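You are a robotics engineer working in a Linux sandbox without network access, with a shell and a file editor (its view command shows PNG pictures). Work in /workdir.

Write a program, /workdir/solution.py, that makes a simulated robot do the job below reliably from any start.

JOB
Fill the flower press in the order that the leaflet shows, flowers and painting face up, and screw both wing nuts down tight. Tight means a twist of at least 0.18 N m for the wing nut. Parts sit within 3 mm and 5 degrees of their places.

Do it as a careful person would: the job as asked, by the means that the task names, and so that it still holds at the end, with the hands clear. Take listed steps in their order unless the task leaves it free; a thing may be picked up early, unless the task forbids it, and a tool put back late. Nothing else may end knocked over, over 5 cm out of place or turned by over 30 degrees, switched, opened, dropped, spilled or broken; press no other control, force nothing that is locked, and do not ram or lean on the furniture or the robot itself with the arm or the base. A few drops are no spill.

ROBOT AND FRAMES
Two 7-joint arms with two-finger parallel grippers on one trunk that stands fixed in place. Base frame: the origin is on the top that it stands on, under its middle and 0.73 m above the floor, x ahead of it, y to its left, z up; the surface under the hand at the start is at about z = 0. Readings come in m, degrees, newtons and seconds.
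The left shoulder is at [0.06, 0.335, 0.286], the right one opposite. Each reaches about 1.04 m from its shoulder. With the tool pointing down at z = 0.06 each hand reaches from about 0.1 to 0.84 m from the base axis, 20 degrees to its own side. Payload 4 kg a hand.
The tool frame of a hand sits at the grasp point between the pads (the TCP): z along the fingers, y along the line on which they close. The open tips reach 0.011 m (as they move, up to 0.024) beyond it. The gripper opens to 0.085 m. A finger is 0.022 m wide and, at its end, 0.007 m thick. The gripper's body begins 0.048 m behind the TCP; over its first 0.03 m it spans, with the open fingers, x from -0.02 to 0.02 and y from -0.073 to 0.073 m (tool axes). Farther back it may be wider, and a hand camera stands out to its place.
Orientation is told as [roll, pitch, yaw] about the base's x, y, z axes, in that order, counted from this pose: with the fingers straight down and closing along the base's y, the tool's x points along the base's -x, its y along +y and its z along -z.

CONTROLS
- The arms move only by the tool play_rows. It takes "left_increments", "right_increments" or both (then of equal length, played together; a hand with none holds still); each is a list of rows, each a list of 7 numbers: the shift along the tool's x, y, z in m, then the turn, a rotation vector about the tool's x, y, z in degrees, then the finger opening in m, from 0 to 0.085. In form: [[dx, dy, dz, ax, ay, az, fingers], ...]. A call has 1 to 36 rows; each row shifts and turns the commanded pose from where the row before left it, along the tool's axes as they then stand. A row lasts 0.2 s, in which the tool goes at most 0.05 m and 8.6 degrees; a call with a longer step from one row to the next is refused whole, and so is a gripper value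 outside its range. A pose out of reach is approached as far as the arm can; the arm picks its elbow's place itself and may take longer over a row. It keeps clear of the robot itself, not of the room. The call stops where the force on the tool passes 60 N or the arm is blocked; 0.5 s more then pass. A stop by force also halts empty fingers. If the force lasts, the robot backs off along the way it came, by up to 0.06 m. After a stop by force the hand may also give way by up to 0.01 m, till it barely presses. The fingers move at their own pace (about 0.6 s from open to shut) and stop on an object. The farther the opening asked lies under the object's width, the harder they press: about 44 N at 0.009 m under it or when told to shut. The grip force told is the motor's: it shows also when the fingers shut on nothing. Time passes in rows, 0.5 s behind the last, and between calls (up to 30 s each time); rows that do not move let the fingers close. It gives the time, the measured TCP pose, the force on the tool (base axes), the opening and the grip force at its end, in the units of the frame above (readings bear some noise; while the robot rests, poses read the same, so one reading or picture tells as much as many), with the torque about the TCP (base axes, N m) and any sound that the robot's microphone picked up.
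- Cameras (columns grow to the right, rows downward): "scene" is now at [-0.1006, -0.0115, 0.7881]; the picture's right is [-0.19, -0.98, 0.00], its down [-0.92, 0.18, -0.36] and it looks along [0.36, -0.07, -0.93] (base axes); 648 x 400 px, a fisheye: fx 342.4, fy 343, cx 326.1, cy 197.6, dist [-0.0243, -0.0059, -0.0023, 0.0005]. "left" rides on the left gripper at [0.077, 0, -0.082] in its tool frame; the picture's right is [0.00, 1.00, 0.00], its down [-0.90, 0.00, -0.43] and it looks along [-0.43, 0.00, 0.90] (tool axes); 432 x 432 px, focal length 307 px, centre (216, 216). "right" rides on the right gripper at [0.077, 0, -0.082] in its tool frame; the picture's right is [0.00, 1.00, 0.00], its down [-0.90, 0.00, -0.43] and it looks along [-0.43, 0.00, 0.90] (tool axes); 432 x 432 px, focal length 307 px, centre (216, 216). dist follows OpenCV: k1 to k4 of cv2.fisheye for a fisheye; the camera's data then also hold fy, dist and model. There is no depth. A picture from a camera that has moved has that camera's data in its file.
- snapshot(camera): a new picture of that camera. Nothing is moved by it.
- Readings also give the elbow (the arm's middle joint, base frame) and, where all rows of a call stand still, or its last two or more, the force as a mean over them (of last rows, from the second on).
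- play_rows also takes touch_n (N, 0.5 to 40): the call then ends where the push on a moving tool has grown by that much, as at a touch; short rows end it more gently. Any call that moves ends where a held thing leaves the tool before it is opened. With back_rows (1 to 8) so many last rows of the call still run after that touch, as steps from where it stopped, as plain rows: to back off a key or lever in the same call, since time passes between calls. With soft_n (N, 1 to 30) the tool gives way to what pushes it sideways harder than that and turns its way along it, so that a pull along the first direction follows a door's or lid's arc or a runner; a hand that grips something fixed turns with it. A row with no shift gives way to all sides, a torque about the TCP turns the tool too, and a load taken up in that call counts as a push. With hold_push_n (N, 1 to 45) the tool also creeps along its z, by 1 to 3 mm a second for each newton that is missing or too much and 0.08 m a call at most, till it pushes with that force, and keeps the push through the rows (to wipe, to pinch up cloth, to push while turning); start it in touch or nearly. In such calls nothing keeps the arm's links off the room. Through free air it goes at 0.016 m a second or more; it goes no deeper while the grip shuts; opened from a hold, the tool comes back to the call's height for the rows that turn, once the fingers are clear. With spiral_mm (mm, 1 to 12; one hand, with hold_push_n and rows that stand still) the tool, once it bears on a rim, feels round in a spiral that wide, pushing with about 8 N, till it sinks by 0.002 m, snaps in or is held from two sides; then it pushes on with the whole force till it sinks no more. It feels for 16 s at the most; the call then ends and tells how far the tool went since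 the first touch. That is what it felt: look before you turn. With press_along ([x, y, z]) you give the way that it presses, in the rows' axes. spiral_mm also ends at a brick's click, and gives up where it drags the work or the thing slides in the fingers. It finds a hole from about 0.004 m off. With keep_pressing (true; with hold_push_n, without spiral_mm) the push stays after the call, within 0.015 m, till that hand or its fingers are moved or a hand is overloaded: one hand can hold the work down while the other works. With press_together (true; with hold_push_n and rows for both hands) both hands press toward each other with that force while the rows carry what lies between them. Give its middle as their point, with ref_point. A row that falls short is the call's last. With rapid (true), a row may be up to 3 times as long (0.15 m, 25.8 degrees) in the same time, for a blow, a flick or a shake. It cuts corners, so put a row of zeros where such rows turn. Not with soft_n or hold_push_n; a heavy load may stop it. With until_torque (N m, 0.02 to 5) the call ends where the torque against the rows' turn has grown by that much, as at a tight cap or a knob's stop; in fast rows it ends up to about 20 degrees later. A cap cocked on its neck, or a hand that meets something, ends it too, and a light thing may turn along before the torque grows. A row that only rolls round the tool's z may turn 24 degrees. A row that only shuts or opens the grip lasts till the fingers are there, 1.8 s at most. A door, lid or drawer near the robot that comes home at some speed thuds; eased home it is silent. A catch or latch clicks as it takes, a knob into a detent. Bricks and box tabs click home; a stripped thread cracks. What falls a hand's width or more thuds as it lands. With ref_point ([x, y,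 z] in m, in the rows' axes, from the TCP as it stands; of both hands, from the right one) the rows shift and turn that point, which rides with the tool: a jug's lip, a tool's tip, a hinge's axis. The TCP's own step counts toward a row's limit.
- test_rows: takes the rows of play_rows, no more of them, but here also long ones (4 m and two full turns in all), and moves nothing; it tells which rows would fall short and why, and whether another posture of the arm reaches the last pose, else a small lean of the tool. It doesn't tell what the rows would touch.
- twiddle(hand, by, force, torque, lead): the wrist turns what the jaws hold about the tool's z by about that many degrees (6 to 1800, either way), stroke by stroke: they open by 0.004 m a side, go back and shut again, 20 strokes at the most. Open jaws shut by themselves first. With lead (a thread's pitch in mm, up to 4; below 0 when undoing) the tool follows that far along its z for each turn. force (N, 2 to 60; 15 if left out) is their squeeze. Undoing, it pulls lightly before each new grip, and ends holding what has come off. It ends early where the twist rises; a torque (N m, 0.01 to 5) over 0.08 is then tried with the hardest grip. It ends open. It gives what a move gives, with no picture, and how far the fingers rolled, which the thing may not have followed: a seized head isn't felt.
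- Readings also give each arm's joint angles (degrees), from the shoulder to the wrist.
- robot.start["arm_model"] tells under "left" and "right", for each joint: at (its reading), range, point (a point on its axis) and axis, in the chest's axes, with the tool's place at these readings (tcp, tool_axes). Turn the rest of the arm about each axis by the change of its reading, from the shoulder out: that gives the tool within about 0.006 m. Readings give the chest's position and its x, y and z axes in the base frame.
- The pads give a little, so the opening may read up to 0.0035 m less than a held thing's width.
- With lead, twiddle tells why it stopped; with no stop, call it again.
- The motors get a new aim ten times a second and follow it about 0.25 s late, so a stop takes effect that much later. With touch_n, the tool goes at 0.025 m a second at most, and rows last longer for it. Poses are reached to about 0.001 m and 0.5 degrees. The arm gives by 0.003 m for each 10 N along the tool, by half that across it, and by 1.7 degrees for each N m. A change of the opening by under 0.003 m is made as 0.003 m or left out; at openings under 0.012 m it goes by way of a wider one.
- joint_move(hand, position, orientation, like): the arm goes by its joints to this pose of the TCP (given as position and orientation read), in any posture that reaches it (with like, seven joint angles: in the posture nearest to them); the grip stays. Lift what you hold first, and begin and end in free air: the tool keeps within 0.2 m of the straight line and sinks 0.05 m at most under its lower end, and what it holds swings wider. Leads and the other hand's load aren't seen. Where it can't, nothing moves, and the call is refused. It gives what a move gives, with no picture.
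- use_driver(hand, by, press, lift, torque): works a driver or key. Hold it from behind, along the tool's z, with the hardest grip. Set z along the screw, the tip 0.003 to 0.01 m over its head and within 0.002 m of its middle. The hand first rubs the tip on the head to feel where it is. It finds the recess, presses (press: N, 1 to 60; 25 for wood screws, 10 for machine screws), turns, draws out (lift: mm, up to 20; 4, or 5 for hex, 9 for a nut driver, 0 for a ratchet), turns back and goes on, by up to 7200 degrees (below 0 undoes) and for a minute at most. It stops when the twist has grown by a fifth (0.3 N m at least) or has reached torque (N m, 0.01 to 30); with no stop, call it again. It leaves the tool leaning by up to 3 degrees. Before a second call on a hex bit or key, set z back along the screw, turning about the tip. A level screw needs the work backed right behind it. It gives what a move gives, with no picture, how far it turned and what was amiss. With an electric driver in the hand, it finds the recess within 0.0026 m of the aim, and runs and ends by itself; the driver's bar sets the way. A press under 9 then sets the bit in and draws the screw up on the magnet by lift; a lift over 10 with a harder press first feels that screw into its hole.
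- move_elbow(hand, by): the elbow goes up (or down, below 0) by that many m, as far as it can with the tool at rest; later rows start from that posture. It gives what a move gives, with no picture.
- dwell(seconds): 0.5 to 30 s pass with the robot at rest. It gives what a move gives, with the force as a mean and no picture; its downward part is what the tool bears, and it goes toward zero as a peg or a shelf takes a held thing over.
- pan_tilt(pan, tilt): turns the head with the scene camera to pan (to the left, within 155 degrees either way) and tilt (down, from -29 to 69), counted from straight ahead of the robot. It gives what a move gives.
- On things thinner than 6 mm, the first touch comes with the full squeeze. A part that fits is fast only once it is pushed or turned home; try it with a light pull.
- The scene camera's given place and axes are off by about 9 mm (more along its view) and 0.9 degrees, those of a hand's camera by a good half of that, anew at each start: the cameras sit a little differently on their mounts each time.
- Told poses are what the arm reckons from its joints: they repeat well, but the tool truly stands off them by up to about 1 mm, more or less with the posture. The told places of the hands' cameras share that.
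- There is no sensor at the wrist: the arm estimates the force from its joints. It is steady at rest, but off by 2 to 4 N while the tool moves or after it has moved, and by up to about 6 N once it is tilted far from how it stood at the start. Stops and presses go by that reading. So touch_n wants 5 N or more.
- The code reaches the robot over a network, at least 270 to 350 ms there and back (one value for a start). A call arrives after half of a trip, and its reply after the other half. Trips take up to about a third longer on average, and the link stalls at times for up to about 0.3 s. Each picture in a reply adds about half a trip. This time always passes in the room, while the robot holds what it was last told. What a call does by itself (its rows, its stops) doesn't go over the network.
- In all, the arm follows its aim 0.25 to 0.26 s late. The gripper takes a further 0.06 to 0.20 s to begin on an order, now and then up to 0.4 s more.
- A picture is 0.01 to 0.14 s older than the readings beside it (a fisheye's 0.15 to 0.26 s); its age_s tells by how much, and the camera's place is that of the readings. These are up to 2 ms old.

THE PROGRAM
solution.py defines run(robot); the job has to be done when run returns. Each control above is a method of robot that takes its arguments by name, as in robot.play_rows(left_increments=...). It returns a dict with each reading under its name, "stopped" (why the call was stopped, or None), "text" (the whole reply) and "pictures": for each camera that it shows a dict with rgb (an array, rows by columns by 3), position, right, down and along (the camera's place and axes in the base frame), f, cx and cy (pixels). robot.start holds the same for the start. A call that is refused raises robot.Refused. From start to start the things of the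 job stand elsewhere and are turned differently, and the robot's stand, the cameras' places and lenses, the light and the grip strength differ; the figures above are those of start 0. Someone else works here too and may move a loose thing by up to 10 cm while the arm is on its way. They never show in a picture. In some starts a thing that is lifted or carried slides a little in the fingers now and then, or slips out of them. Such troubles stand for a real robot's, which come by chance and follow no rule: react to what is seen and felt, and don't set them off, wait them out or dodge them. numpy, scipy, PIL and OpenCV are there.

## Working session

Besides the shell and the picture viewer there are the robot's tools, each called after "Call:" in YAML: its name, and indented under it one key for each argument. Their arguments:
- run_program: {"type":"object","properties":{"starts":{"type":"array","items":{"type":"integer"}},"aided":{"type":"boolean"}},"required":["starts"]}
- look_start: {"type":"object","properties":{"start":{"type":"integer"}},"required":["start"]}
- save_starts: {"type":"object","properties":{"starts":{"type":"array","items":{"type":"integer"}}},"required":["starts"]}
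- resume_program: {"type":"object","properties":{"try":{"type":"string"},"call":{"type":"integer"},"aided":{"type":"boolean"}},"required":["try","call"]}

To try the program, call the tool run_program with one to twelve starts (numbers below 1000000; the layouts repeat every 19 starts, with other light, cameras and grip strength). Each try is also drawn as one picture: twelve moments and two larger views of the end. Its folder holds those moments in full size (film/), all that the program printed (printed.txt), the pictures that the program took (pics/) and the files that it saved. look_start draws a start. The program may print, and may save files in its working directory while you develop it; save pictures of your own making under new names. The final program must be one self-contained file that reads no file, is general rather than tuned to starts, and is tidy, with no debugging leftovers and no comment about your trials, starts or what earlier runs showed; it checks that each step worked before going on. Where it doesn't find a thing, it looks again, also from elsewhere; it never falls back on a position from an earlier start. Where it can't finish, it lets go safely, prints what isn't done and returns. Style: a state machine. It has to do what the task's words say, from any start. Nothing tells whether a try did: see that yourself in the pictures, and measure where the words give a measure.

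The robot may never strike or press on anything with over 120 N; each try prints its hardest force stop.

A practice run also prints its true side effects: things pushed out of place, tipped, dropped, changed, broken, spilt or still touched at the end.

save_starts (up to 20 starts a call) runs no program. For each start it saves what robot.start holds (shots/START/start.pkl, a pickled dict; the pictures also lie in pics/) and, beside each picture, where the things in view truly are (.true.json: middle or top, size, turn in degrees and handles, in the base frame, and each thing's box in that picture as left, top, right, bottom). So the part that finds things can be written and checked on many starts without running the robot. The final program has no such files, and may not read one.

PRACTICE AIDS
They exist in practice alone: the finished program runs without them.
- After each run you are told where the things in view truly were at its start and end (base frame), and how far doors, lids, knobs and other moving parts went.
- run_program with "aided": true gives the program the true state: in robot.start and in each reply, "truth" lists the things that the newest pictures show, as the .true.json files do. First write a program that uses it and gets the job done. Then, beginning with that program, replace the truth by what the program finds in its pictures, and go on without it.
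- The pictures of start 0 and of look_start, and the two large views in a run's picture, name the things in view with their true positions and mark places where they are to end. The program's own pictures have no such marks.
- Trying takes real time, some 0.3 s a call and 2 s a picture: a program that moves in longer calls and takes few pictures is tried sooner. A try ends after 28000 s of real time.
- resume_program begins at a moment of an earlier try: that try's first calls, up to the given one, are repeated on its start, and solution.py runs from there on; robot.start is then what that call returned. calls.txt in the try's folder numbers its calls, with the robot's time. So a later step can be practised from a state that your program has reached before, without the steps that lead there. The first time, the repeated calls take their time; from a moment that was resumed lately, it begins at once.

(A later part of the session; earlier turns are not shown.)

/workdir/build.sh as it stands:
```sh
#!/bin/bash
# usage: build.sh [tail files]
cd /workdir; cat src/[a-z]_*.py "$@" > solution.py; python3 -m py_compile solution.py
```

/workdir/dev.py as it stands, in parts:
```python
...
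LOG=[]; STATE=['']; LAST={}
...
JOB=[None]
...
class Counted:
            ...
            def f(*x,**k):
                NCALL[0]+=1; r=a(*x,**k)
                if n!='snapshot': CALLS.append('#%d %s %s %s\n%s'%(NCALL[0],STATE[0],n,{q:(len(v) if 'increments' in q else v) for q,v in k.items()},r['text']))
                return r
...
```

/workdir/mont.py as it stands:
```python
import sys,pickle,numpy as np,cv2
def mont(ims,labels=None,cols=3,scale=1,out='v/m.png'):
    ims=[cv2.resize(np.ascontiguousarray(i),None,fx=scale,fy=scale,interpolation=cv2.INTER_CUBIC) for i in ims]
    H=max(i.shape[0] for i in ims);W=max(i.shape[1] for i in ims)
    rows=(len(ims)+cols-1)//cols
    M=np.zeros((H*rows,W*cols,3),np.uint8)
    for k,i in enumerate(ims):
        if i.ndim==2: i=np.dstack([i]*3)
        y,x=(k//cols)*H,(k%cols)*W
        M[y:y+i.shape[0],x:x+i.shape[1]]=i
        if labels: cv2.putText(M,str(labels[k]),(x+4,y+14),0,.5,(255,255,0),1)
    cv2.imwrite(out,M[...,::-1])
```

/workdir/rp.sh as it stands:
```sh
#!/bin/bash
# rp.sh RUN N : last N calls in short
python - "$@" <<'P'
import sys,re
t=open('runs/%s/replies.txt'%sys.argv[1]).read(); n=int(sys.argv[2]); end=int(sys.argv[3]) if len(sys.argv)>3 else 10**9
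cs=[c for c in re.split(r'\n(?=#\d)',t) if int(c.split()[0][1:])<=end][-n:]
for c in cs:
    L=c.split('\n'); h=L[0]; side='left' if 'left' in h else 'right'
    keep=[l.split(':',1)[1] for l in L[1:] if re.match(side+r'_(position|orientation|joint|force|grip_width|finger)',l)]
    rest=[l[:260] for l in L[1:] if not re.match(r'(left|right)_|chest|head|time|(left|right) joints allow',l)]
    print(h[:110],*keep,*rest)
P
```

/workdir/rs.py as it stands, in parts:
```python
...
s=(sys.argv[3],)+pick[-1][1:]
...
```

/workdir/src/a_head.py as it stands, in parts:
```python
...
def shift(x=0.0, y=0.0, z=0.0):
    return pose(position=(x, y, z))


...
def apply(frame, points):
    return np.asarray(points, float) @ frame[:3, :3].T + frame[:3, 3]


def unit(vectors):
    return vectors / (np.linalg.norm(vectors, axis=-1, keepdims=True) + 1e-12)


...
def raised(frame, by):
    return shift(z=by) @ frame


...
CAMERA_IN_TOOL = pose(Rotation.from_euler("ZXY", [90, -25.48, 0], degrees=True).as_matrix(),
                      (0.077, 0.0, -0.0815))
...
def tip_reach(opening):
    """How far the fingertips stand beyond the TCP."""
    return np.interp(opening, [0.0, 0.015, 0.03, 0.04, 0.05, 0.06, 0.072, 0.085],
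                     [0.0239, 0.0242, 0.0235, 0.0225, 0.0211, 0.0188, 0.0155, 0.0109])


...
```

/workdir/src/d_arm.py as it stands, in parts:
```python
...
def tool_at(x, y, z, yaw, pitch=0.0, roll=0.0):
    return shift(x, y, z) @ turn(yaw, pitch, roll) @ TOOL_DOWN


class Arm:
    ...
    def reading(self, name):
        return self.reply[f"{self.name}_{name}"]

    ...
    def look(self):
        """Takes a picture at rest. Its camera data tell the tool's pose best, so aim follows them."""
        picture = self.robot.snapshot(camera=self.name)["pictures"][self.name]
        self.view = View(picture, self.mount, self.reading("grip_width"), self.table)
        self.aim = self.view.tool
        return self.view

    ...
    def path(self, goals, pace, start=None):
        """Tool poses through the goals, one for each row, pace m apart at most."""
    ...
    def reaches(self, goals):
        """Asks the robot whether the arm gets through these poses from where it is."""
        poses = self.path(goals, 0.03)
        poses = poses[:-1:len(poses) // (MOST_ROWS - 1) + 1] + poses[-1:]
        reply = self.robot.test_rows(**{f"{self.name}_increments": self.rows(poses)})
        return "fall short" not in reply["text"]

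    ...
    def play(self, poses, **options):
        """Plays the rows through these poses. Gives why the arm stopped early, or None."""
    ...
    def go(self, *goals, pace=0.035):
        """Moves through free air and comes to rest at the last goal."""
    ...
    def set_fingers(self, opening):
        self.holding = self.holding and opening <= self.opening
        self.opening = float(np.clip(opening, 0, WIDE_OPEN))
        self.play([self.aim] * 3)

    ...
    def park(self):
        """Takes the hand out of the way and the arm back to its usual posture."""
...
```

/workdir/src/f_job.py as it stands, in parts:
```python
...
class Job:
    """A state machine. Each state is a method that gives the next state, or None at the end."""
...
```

```bash
cd /workdir; grep " take \[" runs/033_start6/notes.txt | head -9 | cut -c1-60; grep " plan " runs/033_start6/notes.txt | head -9 | awk '{print $(NF-4)}' | tr '\n' ' '; echo; ./rp.sh 033_start6 12 320 | awk '{print $1,$2,$(NF-8),$(NF-7)}' | tr '\n' ';'; echo; ./rp.sh 033_start6 4 339 | cut -c1-330;  ./rp.sh 033_start1 4 401 | cut -c1-330; grep -A25 "^#339" runs/033_start6/replies.txt | grep -i "sound\|heard\|thud\|micro"
```

```text
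119 c46 take [16:16] w 0.0499 f 19.3 hold [ 2.9  0.  15.4] y
165 c74 take [23:23] w 0.0499 f 19.2 hold [ 5.8  0.  13.8] y
211 c100 take [30:30] w 0.0499 f 19.0 hold [ 7.9  0.  14.2] 
260 c128 take [37:37] w 0.0499 f 18.6 hold [ 5.8 -0.  13.8] 
303 c153 take [44:44] w 0.0499 f 18.5 hold [ 2.9  0.  15.4] 
349 c181 take [51:51] w 0.0499 f 19.1 hold [ 7.9  0.  13.2] 
390 c206 take [58:58] w 0.0499 f 19.2 hold [ 2.9  0.  15.4] 
437 c236 take [66:66] w 0.0499 f 18.6 hold [-5.8  0.  13.8] 
482 c262 take [73:73] w 0.0559 f 19.0 hold [ 2.7 -0.  13.1] 
left right left right left right left right left 
#302 take 0.0375 0.0;#304 take 0.0228 5.3;#305 take 0.0228 5.6;#306 carry_ring carry_ring test_rows;#307 carry_ring 0.0228 5.1;#309 carry_ring 0.0228 5.7;#311 line_up 0.0228 5.3;#313 line_up 0.0228 5.3;#315 line_up 0.0228 5.6;#317 thread 0.0228 5.1;#319 lay_down 0.0228 4.9;#320 lay_down 0.0373 0.1;
#335 take play_rows {'left_increments': 4}  [0.4696, 0.0153, 0.0499]  [0.3, 16.0, 89.1]  [-1.9, 0.9, -1.7]  0.0228  18.5  [44.8, 43.7, 24.6, 101.5, -50.5, 42.0, 103.3]
#336 carry_ring test_rows {'left_increments': 13} every row is in reach
#337 carry_ring play_rows {'left_increments': 13}  [0.2847, -0.1647, 0.124]  [-0.1, 16.1, 44.7]  [0.2, 1.7, 1.1]  0.0228  18.7  [68.0, 40.3, 19.1, 87.9, -34.6, 56.2, 102.2]
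#339 carry_ring play_rows {'left_increments': 6}  [0.3631, -0.2437, 0.1241]  [0.9, 15.8, 44.8]  [-0.1, 1.6, 2.5]  0.0099  0.0  [62.4, 54.5, 18.7, 57.4, -32.8, 71.9, 95.1] heard: thud stopped in row 5 (left hand): the held thing left the tool; the commanded pose is now the measured one
#397 take play_rows {'left_increments': 4}  [0.4509, 0.4089, 0.0489]  [0.0, 28.2, 87.7]  [-1.7, -0.5, -0.7]  0.0229  17.2  [-37.3, 44.7, -11.4, 104.2, -21.7, 48.6, 137.3]
#398 carry_ring test_rows {'left_increments': 16} every row is in reach
#399 carry_ring play_rows {'left_increments': 17}  [0.1884, 0.3064, 0.1222]  [-0.2, 28.0, -8.6]  [-1.0, 0.7, 0.3]  0.0229  17.0  [-16.1, 23.8, -31.9, 134.4, 10.4, 53.7, 163.7]
#401 carry_ring play_rows {'left_increments': 6}  [0.1763, 0.2243, 0.122]  [0.5, 28.4, -8.5]  [-2.2, 0.6, 0.2]  0.017  0.0  [-0.8, 26.1, -34.9, 131.7, 3.7, 52.7, 151.0] stopped in row 4 (left hand): the held thing left the tool; the commanded pose is now the measured one
heard: thud
```

```bash
cd /workdir; cat rs.py; grep -h " line_up \| take \[\| carry \[" runs/027*/notes.txt runs/03[23]*/notes.txt | python -c "
import sys,re,numpy as np
last=None;n=0
for l in sys.stdin:
    m=re.search(r'hold \[([^\]]*)\].*?s([0-9.]+)',l)
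    if ' take ' in l: last=None; n+=1
    if not m: continue
    h=np.array(m.group(1).split(),float)
    if last is not None and np.abs(h-last).max()>1.6: print(l[:34].strip(),h-last)
    last=h
print(n)
"
cat > x9.py <<'E'

def before(j):
    a=j.grip.arm; R=j.robot
    def washer():
        T=R.snapshot(camera=a.name)['truth']; T=T['things'] if isinstance(T,dict) else T
        return [t['centre'] for t in T if 'washer' in t['name'] and t['centre'][2]<.045 and t['centre'][0]<.4]
    yaw=150; c=washer()[0]
    def rd(): return 'z%.1f F%.0f w%.1f f%.0f'%(a.reading('position')[2]*1e3,a.reading('force')[2],a.reading('grip_width')*1e3,a.reading('finger_force'))
    for z,to,op in ((.026,0,.03),(.025,0,.03),(.0245,.019,.03),(.024,0,.03),(.023,0,.03),(.021,0,.03)):
        a.opening=op; a.go(tool_at(c[0],c[1],.045,yaw)); a.look()
        a.play(a.path([tool_at(c[0],c[1],z,yaw)],.005)+[tool_at(c[0],c[1],z,yaw)]*3); o='%.1f->%.0f | '%(z*1e3,to*1e3)+rd()
        a.set_fingers(to); o+=' | '+rd(); keep=a.aim; a.look(); a.aim=keep
        a.play([a.aim,raised(a.aim,.005),raised(a.aim,.015),raised(a.aim,.015),raised(a.aim,.015)]); o+=' | '+rd(); a.look(); w=washer(); print(o,w)
        a.play(a.path([tool_at(c[0],c[1],.026,yaw)],.005)+[tool_at(c[0],c[1],.026,yaw)]*3); a.set_fingers(.034); a.look(); c=(washer() or [c])[0]
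    raise SystemExit
E
python rs.py 033_start6 372 take x9.py
```

```text
# usage: rs.py RUN CALL STATE [tails]  -> builds solution.py that resumes there
import sys,pickle,os,base64
L,S=pickle.load(open(f'runs/{sys.argv[1]}/log.pkl','rb'))
st=[s for s in S if s[1]==int(sys.argv[2])]
pick=[s for s in st if s[0]==sys.argv[3]] or st
s=(sys.argv[3],)+pick[-1][1:]
open('rs_tail.py','w').write('\nimport base64\nRESUME=pickle.loads(base64.b64decode(%r))\n'%base64.b64encode(pickle.dumps(s)))
os.system('./build.sh dev.py rs_tail.py '+' '.join(sys.argv[4:]))
print([x[0] for x in st])
698 c420 line_up [124:126] hold [- [0.9 3.1 0.9]
710 c430 line_up [129:130] hold [ [2.4 0.8 0.9]
335 c187 carry [56:58] [177.5 185. [0.4 0.  3.7]
227 c112 carry [32:33] [ 227.1 -22 [ 0.2 -0.1  4.2]
273 c139 carry [39:41] [ 228.4 -22 [-1.5 -0.2  6.4]
176 c85 line_up [26:29] hold [ 3.2 [0.4 0.3 6.2]
1125 c633 line_up [155:156] hold [ [-1.9 -0.9  1.2]
173 c80 carry [23:25] [ 228.7 -223 [ 0.6 -0.   2.6]
220 c107 carry [30:31] [ 227.5 -22 [1.8 0.1 4.8]
446 c242 carry [66:68] [ 228.4 -22 [-0.2  0.5  6.8]
495 c275 line_up [74:77] hold [ 2. [0.3 0.6 5.2]
137
['take']
```

Call:
resume_program:
  try: "033_start6"
  call: 372
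  aided: true

```text
start 6: the program ran to its end; ended at 760 s after 76 calls; force stops 0; side effects: none; picture: runs/034_start6/film.png
truly, at the start (base frame, m): flower press base middle [0.228, -0.224, 0.034], turned -15.0 degrees; daisy blotter middle [0.19, 0.049, 0.018], turned 0.0 degrees; corrugated pad middle [0.303, -0.345, 0.018], turned 4.0 degrees; fern blotter middle [0.189, 0.209, 0.018], turned 0.0 degrees; corrugated pad middle [0.309, -0.425, 0.018], turned 4.0 degrees; pansy blotter middle [0.19, -0.031, 0.018], turned 0.0 degrees; corrugated pad middle [0.314, -0.505, 0.018], turned 4.0 degrees; poppy blotter middle [0.189, 0.129, 0.018], turned 0.0 degrees; corrugated pad middle [0.32, -0.584, 0.018], turned 4.0 degrees; painted top board middle [0.412, -0.105, 0.006], turned 139.0 degrees; steel washer middle [0.47, 0.009, 0.022], turned 89.0 degrees; steel washer middle [0.464, -0.303, 0.022], turned 95.0 degrees; wing nut middle [0.471, 0.069, 0.03], turned 89.0 degrees; wing nut middle [0.469, -0.363, 0.03], turned 95.0 degrees; peg block middle [0.47, 0.039, 0.013], turned -91.0 degrees; peg block middle [0.466, -0.333, 0.013], turned -85.0 degrees
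truly, at the end (base frame, m): flower press base middle [0.244, -0.203, 0.034], turned -43.0 degrees; daisy blotter middle [0.244, -0.203, 0.017], turned 137.0 degrees; corrugated pad middle [0.243, -0.202, 0.034], turned -42.0 degrees; fern blotter middle [0.244, -0.204, 0.024], turned 137.0 degrees; corrugated pad middle [0.244, -0.203, 0.028], turned -43.0 degrees; pansy blotter middle [0.244, -0.204, 0.031], turned 137.0 degrees; corrugated pad middle [0.244, -0.203, 0.021], turned -43.0 degrees; poppy blotter middle [0.242, -0.203, 0.038], turned 138.0 degrees; painted top board middle [0.242, -0.203, 0.049], turned 138.0 degrees; steel washer middle [0.33, -0.264, 0.001], turned -124.0 degrees; steel washer middle [0.198, -0.161, 0.055], turned -64.0 degrees; drying rest middle [0.312, -0.465, 0.008], turned -86.0 degrees; rim ring middle [0.363, -0.775, 0.007], turned -90.0 degrees; leaflet middle [0.627, -0.144, 0.133], turned -90.0 degrees; peg block middle [0.47, 0.039, 0.013], turned -91.0 degrees; picture card middle [0.348, -0.92, 0.055], turned -90.0 degrees
26.0->0 | z26.6 F2 w30.4 f0 | z26.6 F2 w0.0 f16 | z41.3 F0 w0.0 f16 [[0.33, -0.264, 0.001]]
25.0->0 | z25.7 F2 w29.9 f0 | z25.8 F3 w0.0 f10 | z40.3 F1 w0.0 f16 [[0.33, -0.264, 0.001]]
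24.5->19 | z24.5 F1 w29.9 f0 | z25.8 F2 w19.1 f0 | z39.9 F-1 w18.9 f0 [[0.33, -0.265, 0.001]]
24.0->0 | z23.8 F2 w29.9 f0 | z25.8 F3 w0.0 f10 | z39.7 F-0 w0.0 f17 [[0.329, -0.265, 0.001]]
23.0->0 | z23.6 F4 w29.9 f0 | z25.7 F6 w0.0 f10 | z37.2 F-0 w0.0 f16 [[0.33, -0.264, 0.001]]
21.0->0 | z23.6 F6 w29.9 f0 | z25.7 F8 w0.0 f10 | z35.9 F0 w0.0 f16 [[0.33, -0.264, 0.001]]
```

```bash
cd /workdir; cat > x9.py <<'E'

def before(j):
    a=j.grip.arm; R=j.robot
    def washer():
        T=R.snapshot(camera=a.name)['truth']; T=T['things'] if isinstance(T,dict) else T
        return [t['centre'] for t in T if 'washer' in t['name'] and t['centre'][2]<.045 and t['centre'][0]<.4]
    yaw=150; c=washer()[0]
    def rd(): return 'z%.1f F%.0f w%.1f f%.0f'%(a.reading('position')[2]*1e3,a.reading('force')[2],a.reading('grip_width')*1e3,a.reading('finger_force'))
    a.opening=.03; a.go(tool_at(c[0],c[1],.045,yaw))
    for pitch,dz,to in ((0,-.006,.019),(0,-.010,.019),(0,-.010,0),(15,-.001,.019),(30,-.001,.019),(45,-.001,.019),(30,-.006,.019),(45,-.006,0),(-25,-.002,.019)):
        corner=shift(-np.sign(pitch)*.011*(-1),0,-.024)
        t=tool_at(c[0],c[1],0,yaw,pitch)
        lows=[t@shift(s*.011,0,-.024) for s in((-1,1) if pitch else (0,))]; T0=max(lows,key=lambda f:f[2,3])
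        a.opening=.03; a.go(raised(T0,.015)); a.look(); T=raised(T0,dz)
        a.play(a.path([T],.005)+[T]*3); o='p%d %.0f->%.0f z0 %.1f| '%(pitch,dz*1e3,to*1e3,T0[2,3]*1e3)+rd()
        a.set_fingers(to); o+=' | '+rd(); a.look(); a.aim=T
        a.play(a.path([raised(T0,.015)],.005)+[raised(T0,.015)]*3); o+=' | '+rd(); a.look(); w=washer(); print(o,w)
        a.play(a.path([raised(T0,.002)],.005)+[raised(T0,.002)]*3); a.set_fingers(.034); a.look(); c=(washer() or [c])[0]; a.go(raised(T0,.015))
    raise SystemExit
E
python rs.py 033_start6 372 take x9.py
```

```text
['take']
```

Call:
resume_program:
  try: "033_start6"
  call: 372
  aided: true

```text
start 6: the program crashed; ended at 762 s after 72 calls; force stops 0; side effects: none; picture: runs/035_start6/film.png
truly, at the start (base frame, m): flower press base middle [0.228, -0.224, 0.034], turned -15.0 degrees; daisy blotter middle [0.19, 0.049, 0.018], turned 0.0 degrees; corrugated pad middle [0.303, -0.345, 0.018], turned 4.0 degrees; fern blotter middle [0.189, 0.209, 0.018], turned 0.0 degrees; corrugated pad middle [0.309, -0.425, 0.018], turned 4.0 degrees; pansy blotter middle [0.19, -0.031, 0.018], turned 0.0 degrees; corrugated pad middle [0.314, -0.505, 0.018], turned 4.0 degrees; poppy blotter middle [0.189, 0.129, 0.018], turned 0.0 degrees; corrugated pad middle [0.32, -0.584, 0.018], turned 4.0 degrees; painted top board middle [0.412, -0.105, 0.006], turned 139.0 degrees; steel washer middle [0.47, 0.009, 0.022], turned 89.0 degrees; steel washer middle [0.464, -0.303, 0.022], turned 95.0 degrees; wing nut middle [0.471, 0.069, 0.03], turned 89.0 degrees; wing nut middle [0.469, -0.363, 0.03], turned 95.0 degrees; peg block middle [0.47, 0.039, 0.013], turned -91.0 degrees;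 peg block middle [0.466, -0.333, 0.013], turned -85.0 degrees
truly, at the end (base frame, m): flower press base middle [0.23, -0.196, 0.034], turned -41.0 degrees; daisy blotter middle [0.23, -0.196, 0.017], turned 139.0 degrees; fern blotter middle [0.23, -0.197, 0.024], turned 139.0 degrees; corrugated pad middle [0.23, -0.197, 0.028], turned -41.0 degrees; pansy blotter middle [0.23, -0.197, 0.031], turned 139.0 degrees; corrugated pad middle [0.231, -0.196, 0.021], turned -41.0 degrees; painted top board middle [0.229, -0.196, 0.049], turned 140.0 degrees; steel washer middle [0.326, -0.265, 0.001], turned -134.0 degrees; steel washer middle [0.368, -0.22, 0.001], turned -95.0 degrees; peg block middle [0.466, -0.333, 0.013], turned -85.0 degrees; drying rest middle [0.312, -0.465, 0.008], turned -86.0 degrees; rim ring middle [0.363, -0.775, 0.007], turned -90.0 degrees; leaflet middle [0.627, -0.144, 0.133], turned -90.0 degrees; peg block middle [0.47, 0.039, 0.013], turned -91.0 degrees; picture card middle [0.348, -0.92, 0.055], turned -90.0 degrees; picture card middle [0.398, -0.92, 0.055], turned -90.0 degrees
p0 -6->19 z0 24.0| z23.3 F10 w30.8 f1 | z25.7 F11 w19.6 f0 | z34.3 F-0 w19.1 f0 [[0.33, -0.264, 0.001]]
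p0 -10->19 z0 24.0| z23.0 F16 w31.3 f2 | z25.3 F15 w21.2 f1 | z31.3 F-0 w19.6 f0 [[0.329, -0.265, 0.001]]
p0 -10->0 z0 24.0| z23.0 F15 w31.5 f2 | z25.7 F16 w0.0 f4 | z30.1 F-0 w0.0 f17 [[0.328, -0.265, 0.001]]
p15 -1->19 z0 26.0| z25.4 F2 w29.9 f0 | z27.1 F3 w20.5 f2 | z41.2 F-1 w18.9 f0 [[0.326, -0.265, 0.001]]
p30 -1->19 z0 26.3| z35.6 F18 w30.8 f1 | z34.7 F16 w20.5 f2 | z40.0 F2 w18.9 f0 [[0.326, -0.265, 0.001], [0.368, -0.22, 0.001]]
Traceback (most recent call last):
  File "solution.py", line 1994, in run
    try: before(j); j.run(); after(j)
         ~~~~~~^^^
  File "solution.py", line 2017, in before
    a.play(a.path([raised(T0,.002)],.005)+[raised(T0,.002)]*3); a.set_fingers(.034); a.look(); c=(washer() or [c])[0]; a.go(raised(T0,.015))
                                                                                                                       ~~~~^^^^^^^^^^^^^^^^^
  File "solution.py", line 1043, in go
    raise Trouble(f"the {self.name} arm doesn't reach its goal")
<run_path>.Trouble: the left arm doesn't reach its goal
```

```bash
cd /workdir; cat > x10.py <<'E'

def run(robot):
    c=Counted(robot); JOB[0]=j=Job(c); a=j.arms[1]; b=j.arms[0]; b.park()
    a.go(tool_at(.464,-.303,.12,0))
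    def washer():
        T=robot.snapshot(camera=a.name)['truth']; T=T['things'] if isinstance(T,dict) else T
        return [t for t in T if 'washer' in t['name'] and t['centre'][1]<-.2][0]
    print(washer()); c=washer()['centre']
    def rd(): return 'z%.1f F%.0f w%.1f f%.0f'%(a.reading('position')[2]*1e3,a.reading('force')[2],a.reading('grip_width')*1e3,a.reading('finger_force'))
    for pitch in (0,25):
      for ov in (.5,1.2,1.7,2.2,2.7,3.3):
        t=tool_at(c[0],c[1],.023,5,pitch)
        T0=max([t@shift(s*.011,0,-.024) for s in((-1,1) if pitch else (0,))],key=lambda f:f[2,3]); T=raised(T0,-ov/1e3)
        a.opening=.03; a.go(raised(T0,.012)); a.play(a.path([T],.005)+[T]*3); o='p%d ov%.1f top %.1f| '%(pitch,ov,T0[2,3]*1e3)+rd()
        a.set_fingers(.019); print(o,'|',rd()); a.set_fingers(.03)
    a.go(raised(T0,.1))
    T=tool_at(.35,-.05,.2,0); a.go(T); a.set_fingers(.02)
    tip=apply(T,[0,0,.02]); 
    cam=tool_at(0,0,0,0,0)
    for yaw,pitch in ((180,-60),(0,-60),(0,60),(180,60)):
        t=tool_at(0,0,0,yaw,pitch); cam=t@CAMERA_IN_TOOL; eye=tip-.17*cam[:3,:3]@unit(np.array([0,-.35,1])); t=shift(*(eye-cam[:3,3]))@t
        if abs(cam[2,2])<.5 and b.reaches([t]): b.go(raised(t,.0)); b.look(); break
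    pickle.dump((LOG,STATES),open('log.pkl','wb'))
E
./build.sh dev.py x10.py
```

```text
(no output)
```

Call:
run_program:
  starts: [6]
  aided: true

```text
start 6: the program crashed; ended at 116 s after 60 calls; force stops 0; side effects: none; picture: runs/036_start6/film.png
truly, at the start (base frame, m): flower press base middle [0.228, -0.224, 0.034], turned -15.0 degrees; daisy blotter middle [0.19, 0.049, 0.018], turned 0.0 degrees; corrugated pad middle [0.303, -0.345, 0.018], turned 4.0 degrees; fern blotter middle [0.189, 0.209, 0.018], turned 0.0 degrees; corrugated pad middle [0.309, -0.425, 0.018], turned 4.0 degrees; pansy blotter middle [0.19, -0.031, 0.018], turned 0.0 degrees; corrugated pad middle [0.314, -0.505, 0.018], turned 4.0 degrees; poppy blotter middle [0.189, 0.129, 0.018], turned 0.0 degrees; corrugated pad middle [0.32, -0.584, 0.018], turned 4.0 degrees; painted top board middle [0.412, -0.105, 0.006], turned 139.0 degrees; steel washer middle [0.47, 0.009, 0.022], turned 89.0 degrees; steel washer middle [0.464, -0.303, 0.022], turned 95.0 degrees; wing nut middle [0.471, 0.069, 0.03], turned 89.0 degrees; wing nut middle [0.469, -0.363, 0.03], turned 95.0 degrees; peg block middle [0.47, 0.039, 0.013], turned -91.0 degrees; peg block middle [0.466, -0.333, 0.013], turned -85.0 degrees
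truly, at the end (base frame, m): flower press base middle [0.228, -0.224, 0.034], turned -15.0 degrees; daisy blotter middle [0.19, 0.049, 0.018], turned 0.0 degrees; corrugated pad middle [0.303, -0.345, 0.018], turned 4.0 degrees; fern blotter middle [0.189, 0.209, 0.018], turned 0.0 degrees; corrugated pad middle [0.309, -0.425, 0.018], turned 4.0 degrees; pansy blotter middle [0.19, -0.031, 0.018], turned 0.0 degrees; corrugated pad middle [0.314, -0.505, 0.018], turned 4.0 degrees; poppy blotter middle [0.189, 0.129, 0.018], turned 0.0 degrees; corrugated pad middle [0.32, -0.584, 0.018], turned 4.0 degrees; painted top board middle [0.412, -0.105, 0.006], turned 139.0 degrees; steel washer middle [0.47, 0.009, 0.022], turned 89.0 degrees; steel washer middle [0.464, -0.292, 0.019], turned 120.0 degrees; wing nut middle [0.471, 0.069, 0.03], turned 89.0 degrees; peg block middle [0.47, 0.039, 0.013], turned -91.0 degrees; drying rest middle [0.19, 0.089, 0.008], turned -90.0 degrees; leaflet middle [0.627, -0.144, 0.133], turned -90.0 degrees
{'name': 'steel washer', 'centre': [0.464, -0.303, 0.022], 'size': [0.023, 0.023, 0.002], 'yaw': 95.0, 'tilt': 0, 'foot_top_z': [0.021, 0.023]}
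p0 ov0.5 top 47.0| z46.2 F0 w30.4 f0 | z47.2 F3 w19.6 f0
p0 ov1.2 top 47.0| z45.7 F1 w29.7 f0 | z47.1 F4 w18.9 f1
p0 ov1.7 top 47.0| z45.6 F1 w29.9 f0 | z47.1 F3 w19.1 f1
p0 ov2.2 top 47.0| z44.9 F-0 w29.9 f0 | z47.3 F-0 w19.1 f0
p0 ov2.7 top 47.0| z44.0 F-2 w30.4 f0 | z44.0 F-1 w19.6 f1
p0 ov3.3 top 47.0| z43.9 F-1 w30.4 f0 | z44.4 F1 w19.6 f1
p25 ov0.5 top 49.4| z48.5 F-1 w29.7 f0 | z48.5 F-2 w18.9 f0
p25 ov1.2 top 49.4| z47.9 F-0 w29.7 f0 | z48.0 F-0 w18.4 f0
p25 ov1.7 top 49.4| z48.0 F0 w29.7 f0 | z48.0 F0 w18.4 f0
p25 ov2.2 top 49.4| z47.3 F0 w29.7 f0 | z47.4 F0 w18.4 f0
p25 ov2.7 top 49.4| z46.7 F2 w29.7 f0 | z46.8 F2 w18.9 f0
p25 ov3.3 top 49.4| z46.7 F0 w29.7 f0 | z46.4 F1 w18.9 f0
Traceback (most recent call last):
  File "solution.py", line 2018, in run
    if abs(cam[2,2])<.5 and b.reaches([t]): b.go(raised(t,.0)); b.look(); break
                                            ~~~~^^^^^^^^^^^^^^
  File "solution.py", line 1040, in go
    raise Trouble(stopped)
<run_path>.Trouble: stopped in row 3 (left hand): the arm was blocked (hand on the other arm); the commanded pose is now the measured one
```

```bash
cd /workdir; cat > x10.py <<'E'

def run(robot):
    c=Counted(robot); JOB[0]=j=Job(c); a=j.arms[1]; b=j.arms[0]; b.park()
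    c=(.412,-.105); yaw=139-180
    a.go(tool_at(*c,.12,yaw))
    def rd(): return 'z%.1f F%.0f w%.1f f%.0f'%(a.reading('position')[2]*1e3,a.reading('force')[2],a.reading('grip_width')*1e3,a.reading('finger_force'))
    for pitch in (0,20,45):
      for ov in (6,4.5,3.7,3,2.4,1.8,1.2):
        t=tool_at(c[0],c[1],.011,yaw,pitch)
        T0=max([t@shift(s*.011,0,-tip_reach(.056)) for s in((-1,1) if pitch else (0,))],key=lambda f:f[2,3]); T=raised(T0,-ov/1e3)
        a.opening=.063; a.go(raised(T0,.012)); a.play(a.path([T],.005)+[T]*3); o='p%d ov%.1f '%(pitch,(T0[2,3]-a.reading('position')[2])*1e3)+rd()
        a.set_fingers(.052); print(o,'|',rd()); a.set_fingers(.063)
    a.go(raised(T0,.1))
E
./build.sh dev.py x10.py
```

```text
(no output)
```

Call:
run_program:
  starts: [6]
  aided: true

```text
start 6: the program ran to its end; ended at 168 s after 88 calls; force stops 0; side effects: none; picture: runs/037_start6/film.png
truly, at the start (base frame, m): flower press base middle [0.228, -0.224, 0.034], turned -15.0 degrees; daisy blotter middle [0.19, 0.049, 0.018], turned 0.0 degrees; corrugated pad middle [0.303, -0.345, 0.018], turned 4.0 degrees; fern blotter middle [0.189, 0.209, 0.018], turned 0.0 degrees; corrugated pad middle [0.309, -0.425, 0.018], turned 4.0 degrees; pansy blotter middle [0.19, -0.031, 0.018], turned 0.0 degrees; corrugated pad middle [0.314, -0.505, 0.018], turned 4.0 degrees; poppy blotter middle [0.189, 0.129, 0.018], turned 0.0 degrees; corrugated pad middle [0.32, -0.584, 0.018], turned 4.0 degrees; painted top board middle [0.412, -0.105, 0.006], turned 139.0 degrees; steel washer middle [0.47, 0.009, 0.022], turned 89.0 degrees; steel washer middle [0.464, -0.303, 0.022], turned 95.0 degrees; wing nut middle [0.471, 0.069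, 0.03], turned 89.0 degrees; wing nut middle [0.469, -0.363, 0.03], turned 95.0 degrees; peg block middle [0.47, 0.039, 0.013], turned -91.0 degrees; peg block middle [0.466, -0.333, 0.013], turned -85.0 degrees
truly, at the end (base frame, m): flower press base middle [0.228, -0.224, 0.034], turned -15.0 degrees; daisy blotter middle [0.19, 0.049, 0.018], turned 0.0 degrees; corrugated pad middle [0.303, -0.345, 0.018], turned 4.0 degrees; fern blotter middle [0.189, 0.209, 0.018], turned 0.0 degrees; corrugated pad middle [0.309, -0.425, 0.018], turned 4.0 degrees; pansy blotter middle [0.19, -0.031, 0.018], turned 0.0 degrees; corrugated pad middle [0.314, -0.505, 0.018], turned 4.0 degrees; poppy blotter middle [0.189, 0.129, 0.018], turned 0.0 degrees; corrugated pad middle [0.32, -0.584, 0.018], turned 4.0 degrees; painted top board middle [0.411, -0.107, 0.006], turned 139.0 degrees; steel washer middle [0.47, 0.009, 0.022], turned 89.0 degrees; wing nut middle [0.471, 0.069, 0.03], turned 89.0 degrees; peg block middle [0.47, 0.039, 0.013], turned -91.0 degrees; leaflet middle [0.627, -0.144, 0.133], turned -90.0 degrees; peg block middle [0.466, -0.333, 0.013], turned -85.0 degrees; teal painting smock middle [0.499, 0.683, 0.024], its own corners (two of the hem, then the upper outer ends) [[0.512, 0.779, 0.005], [0.587, 0.597, 0.003], [0.523, 0.64, 0.008], [0.444, 0.678, 0.003]], the middle of its top edge [0.564, 0.707, 0.001], 20% lying open
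p0 ov7.8 z22.9 F-0 w63.3 f0 | z23.1 F1 w55.9 f20
p0 ov6.0 z24.7 F1 w63.3 f0 | z24.9 F1 w55.9 f20
p0 ov5.4 z25.3 F-1 w63.3 f0 | z25.3 F-2 w55.9 f19
p0 ov4.4 z26.3 F1 w63.3 f0 | z26.4 F-2 w55.9 f19
p0 ov3.9 z26.8 F-2 w63.3 f0 | z26.9 F-1 w55.9 f18
p0 ov3.7 z27.0 F-1 w63.3 f0 | z27.0 F-1 w55.9 f19
p0 ov2.8 z27.9 F0 w63.3 f0 | z27.9 F0 w55.9 f19
p20 ov7.3 z26.0 F-0 w63.3 f0 | z26.0 F-1 w55.9 f19
p20 ov5.7 z27.6 F-1 w63.3 f0 | z27.7 F-1 w55.9 f19
p20 ov5.6 z27.7 F-0 w63.3 f0 | z27.8 F-0 w55.9 f19
p20 ov4.8 z28.5 F-1 w63.3 f0 | z28.7 F-1 w55.9 f19
p20 ov3.3 z30.0 F-1 w63.3 f0 | z30.1 F-0 w55.9 f19
p20 ov3.0 z30.3 F0 w63.3 f0 | z30.3 F1 w55.9 f19
p20 ov2.1 z31.2 F-0 w63.3 f0 | z31.3 F-0 w55.9 f19
p45 ov7.3 z25.4 F-1 w63.3 f0 | z25.6 F-1 w55.9 f18
p45 ov5.4 z27.3 F-1 w63.3 f0 | z27.3 F-1 w55.9 f19
p45 ov5.0 z27.7 F-2 w63.3 f0 | z27.9 F-2 w55.9 f19
p45 ov3.8 z28.9 F-2 w63.3 f0 | z29.0 F-2 w55.9 f19
p45 ov3.4 z29.3 F-1 w63.3 f0 | z29.4 F-1 w55.9 f19
p45 ov3.3 z29.4 F-1 w63.3 f0 | z29.5 F-1 w55.9 f19
p45 ov2.1 z30.6 F-0 w63.3 f0 | z30.7 F0 w55.9 f19
```

```bash
cd /workdir; cat > x9.py <<'E'

def before(j):
    a=j.grip.arm; R=j.robot
    def washer():
        T=R.snapshot(camera=a.name)['truth']; T=T['things'] if isinstance(T,dict) else T
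        return [t['centre'] for t in T if 'washer' in t['name'] and t['centre'][2]<.045 and t['centre'][0]<.4]
    yaw=150; c=washer()[0]
    def rd(): return 'z%.1f F%.0f w%.1f f%.0f'%(a.reading('position')[2]*1e3,a.reading('force')[2],a.reading('grip_width')*1e3,a.reading('finger_force'))
    a.opening=.03; a.go(raised(a.aim,.03),tool_at(c[0],c[1],.125,yaw))
    for dz,steps in ((0,(.0255,.022)),(-.002,(.0255,.022)),(0,(.025,.0215)),(-.002,(.0245,.021)),(0,(.0225,)),(-.002,(.022,)),(-.004,(.026,.0225,.019))):
        T0=tool_at(c[0],c[1],.024,yaw)
        a.opening=.03; a.go(raised(T0,.015)); T=raised(T0,dz)
        a.play(a.path([T],.005)+[T]*3); o='%.0f| '%(dz*1e3)+rd()
        for to in steps: a.set_fingers(to); o+=' |%.1f: '%(to*1e3)+rd()
        a.play(a.path([raised(T0,.015)],.005)+[raised(T0,.015)]*3); o+=' | '+rd(); w=washer(); print(o,w)
        a.play(a.path([raised(T0,.001)],.005)+[raised(T0,.001)]*3); a.set_fingers(.034); c=(washer() or [c])[0]; a.go(raised(T0,.015))
    raise SystemExit
E
python rs.py 033_start6 372 take x9.py
```

```text
['take']
```

Call:
resume_program:
  try: "033_start6"
  call: 372
  aided: true

```text
start 6: the program ran to its end; ended at 772 s after 74 calls; force stops 0; side effects: none; picture: runs/038_start6/film.png
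truly, at the start (base frame, m): flower press base middle [0.228, -0.224, 0.034], turned -15.0 degrees; daisy blotter middle [0.19, 0.049, 0.018], turned 0.0 degrees; corrugated pad middle [0.303, -0.345, 0.018], turned 4.0 degrees; fern blotter middle [0.189, 0.209, 0.018], turned 0.0 degrees; corrugated pad middle [0.309, -0.425, 0.018], turned 4.0 degrees; pansy blotter middle [0.19, -0.031, 0.018], turned 0.0 degrees; corrugated pad middle [0.314, -0.505, 0.018], turned 4.0 degrees; poppy blotter middle [0.189, 0.129, 0.018], turned 0.0 degrees; corrugated pad middle [0.32, -0.584, 0.018], turned 4.0 degrees; painted top board middle [0.412, -0.105, 0.006], turned 139.0 degrees; steel washer middle [0.47, 0.009, 0.022], turned 89.0 degrees; steel washer middle [0.464, -0.303, 0.022], turned 95.0 degrees; wing nut middle [0.471, 0.069, 0.03], turned 89.0 degrees; wing nut middle [0.469, -0.363, 0.03], turned 95.0 degrees; peg block middle [0.47, 0.039, 0.013], turned -91.0 degrees; peg block middle [0.466, -0.333, 0.013], turned -85.0 degrees
truly, at the end (base frame, m): flower press base middle [0.226, -0.224, 0.034], turned -16.0 degrees; daisy blotter middle [0.226, -0.224, 0.017], turned 163.0 degrees; corrugated pad middle [0.227, -0.224, 0.034], turned -17.0 degrees; fern blotter middle [0.226, -0.224, 0.024], turned 164.0 degrees; corrugated pad middle [0.226, -0.224, 0.028], turned -16.0 degrees; pansy blotter middle [0.226, -0.224, 0.031], turned 164.0 degrees; corrugated pad middle [0.226, -0.224, 0.021], turned -16.0 degrees; poppy blotter middle [0.226, -0.224, 0.038], turned 164.0 degrees; corrugated pad middle [0.226, -0.224, 0.041], turned 164.0 degrees; painted top board middle [0.225, -0.223, 0.049], turned 163.0 degrees; steel washer middle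 [0.407, -0.313, 0.001], turned -123.0 degrees; steel washer middle [0.167, -0.206, 0.055], turned -42.0 degrees; drying rest middle [0.312, -0.465, 0.008], turned -86.0 degrees; rim ring middle [0.363, -0.775, 0.007], turned -90.0 degrees; leaflet middle [0.627, -0.144, 0.133], turned -90.0 degrees; peg block middle [0.47, 0.039, 0.013], turned -91.0 degrees
0| z24.9 F2 w30.4 f0 |25.5: z25.0 F2 w25.5 f0 |22.0: z25.0 F2 w22.3 f0 | z39.0 F-1 w22.3 f0 []
-2| z23.5 F4 w30.4 f0 |25.5: z23.8 F5 w25.5 f0 |22.0: z24.0 F5 w21.6 f0 | z39.2 F-2 w21.6 f0 []
0| z24.6 F3 w29.7 f0 |25.0: z24.6 F3 w24.8 f0 |21.5: z24.6 F3 w21.6 f0 | z39.7 F0 w21.6 f0 []
-2| z23.6 F4 w29.7 f0 |24.5: z23.9 F4 w23.9 f0 |21.0: z24.0 F4 w20.5 f0 | z39.4 F-1 w20.7 f0 []
0| z24.5 F2 w29.7 f0 |22.5: z24.5 F2 w22.8 f0 | z39.0 F0 w22.8 f0 []
-2| z23.3 F4 w29.7 f0 |22.0: z24.1 F5 w20.5 f1 | z39.0 F-0 w23.2 f0 []
-4| z23.3 F8 w30.4 f1 |26.0: z23.6 F6 w26.0 f0 |22.5: z23.9 F6 w22.3 f0 |19.0: z23.9 F7 w19.6 f0 | z35.4 F-0 w19.1 f0 []
```

```bash
cd /workdir; ls runs/038_start6/pics | head; ./rp.sh 038_start6 8 383 | cut -c1-200; python - <<'E'
import cv2,glob
from mont import mont
f=sorted(glob.glob('runs/038_start6/pics/*left.png'))[:4]
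mont([cv2.imread(x)[...,::-1] for x in f],[x[-12:] for x in f],4,.7)
E
```

```text
418_left.json
418_left.png
420_left.json
420_left.png
421_right.json
421_right.png
422_left.json
422_left.png
429_left.json
429_left.png
#373  dwell {'seconds': 0.5}  [0.3301, -0.6198, 0.2603]  [-0.3, 0.1, -86.4]  [-0.5, -0.1, 1.0]  0.0851  0.1  [-46.7, 14.9, 0.5, 98.1, 0.0, 67.3, 140.9]
#377  play_rows {'left_increments': 6}  [0.3298, -0.2641, 0.1256]  [-0.1, 0.4, 150.1]  [-0.5, 1.8, 0.0]  0.0304  0.1  [82.9, 61.4, 50.3, 51.3, -42.9, 81.7, -15.7]
#378  play_rows {'left_increments': 5}  [0.3302, -0.2639, 0.0394]  [-0.1, 0.4, 150.1]  [0.0, 0.2, 1.4]  0.0304  0.0  [83.4, 67.0, 48.1, 56.3, -45.7, 72.5, -13.1]
#379  play_rows {'left_increments': 7}  [0.3301, -0.2644, 0.0249]  [0.0, 0.4, 150.1]  [-0.3, 0.3, 2.4]  0.0304  0.0  [83.3, 68.1, 47.5, 56.6, -46.0, 71.1, -13.0]
#380  play_rows {'left_increments': 2}  [0.3301, -0.2644, 0.025]  [0.0, 0.4, 150.1]  [-0.3, 0.3, 2.4]  0.0255  0.1  [83.3, 68.1, 47.5, 56.6, -46.0, 71.1, -13.0]
#381  play_rows {'left_increments': 2}  [0.3301, -0.2644, 0.025]  [0.0, 0.4, 150.1]  [-0.3, 0.3, 2.4]  0.0223  0.1  [83.3, 68.1, 47.5, 56.6, -46.0, 71.1, -13.0]
#382  play_rows {'left_increments': 7}  [0.3299, -0.2646, 0.039]  [0.0, 0.4, 150.1]  [0.4, 0.6, -0.6]  0.0223  0.1  [83.2, 66.9, 47.6, 56.2, -45.3, 72.3, -13.4]
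```

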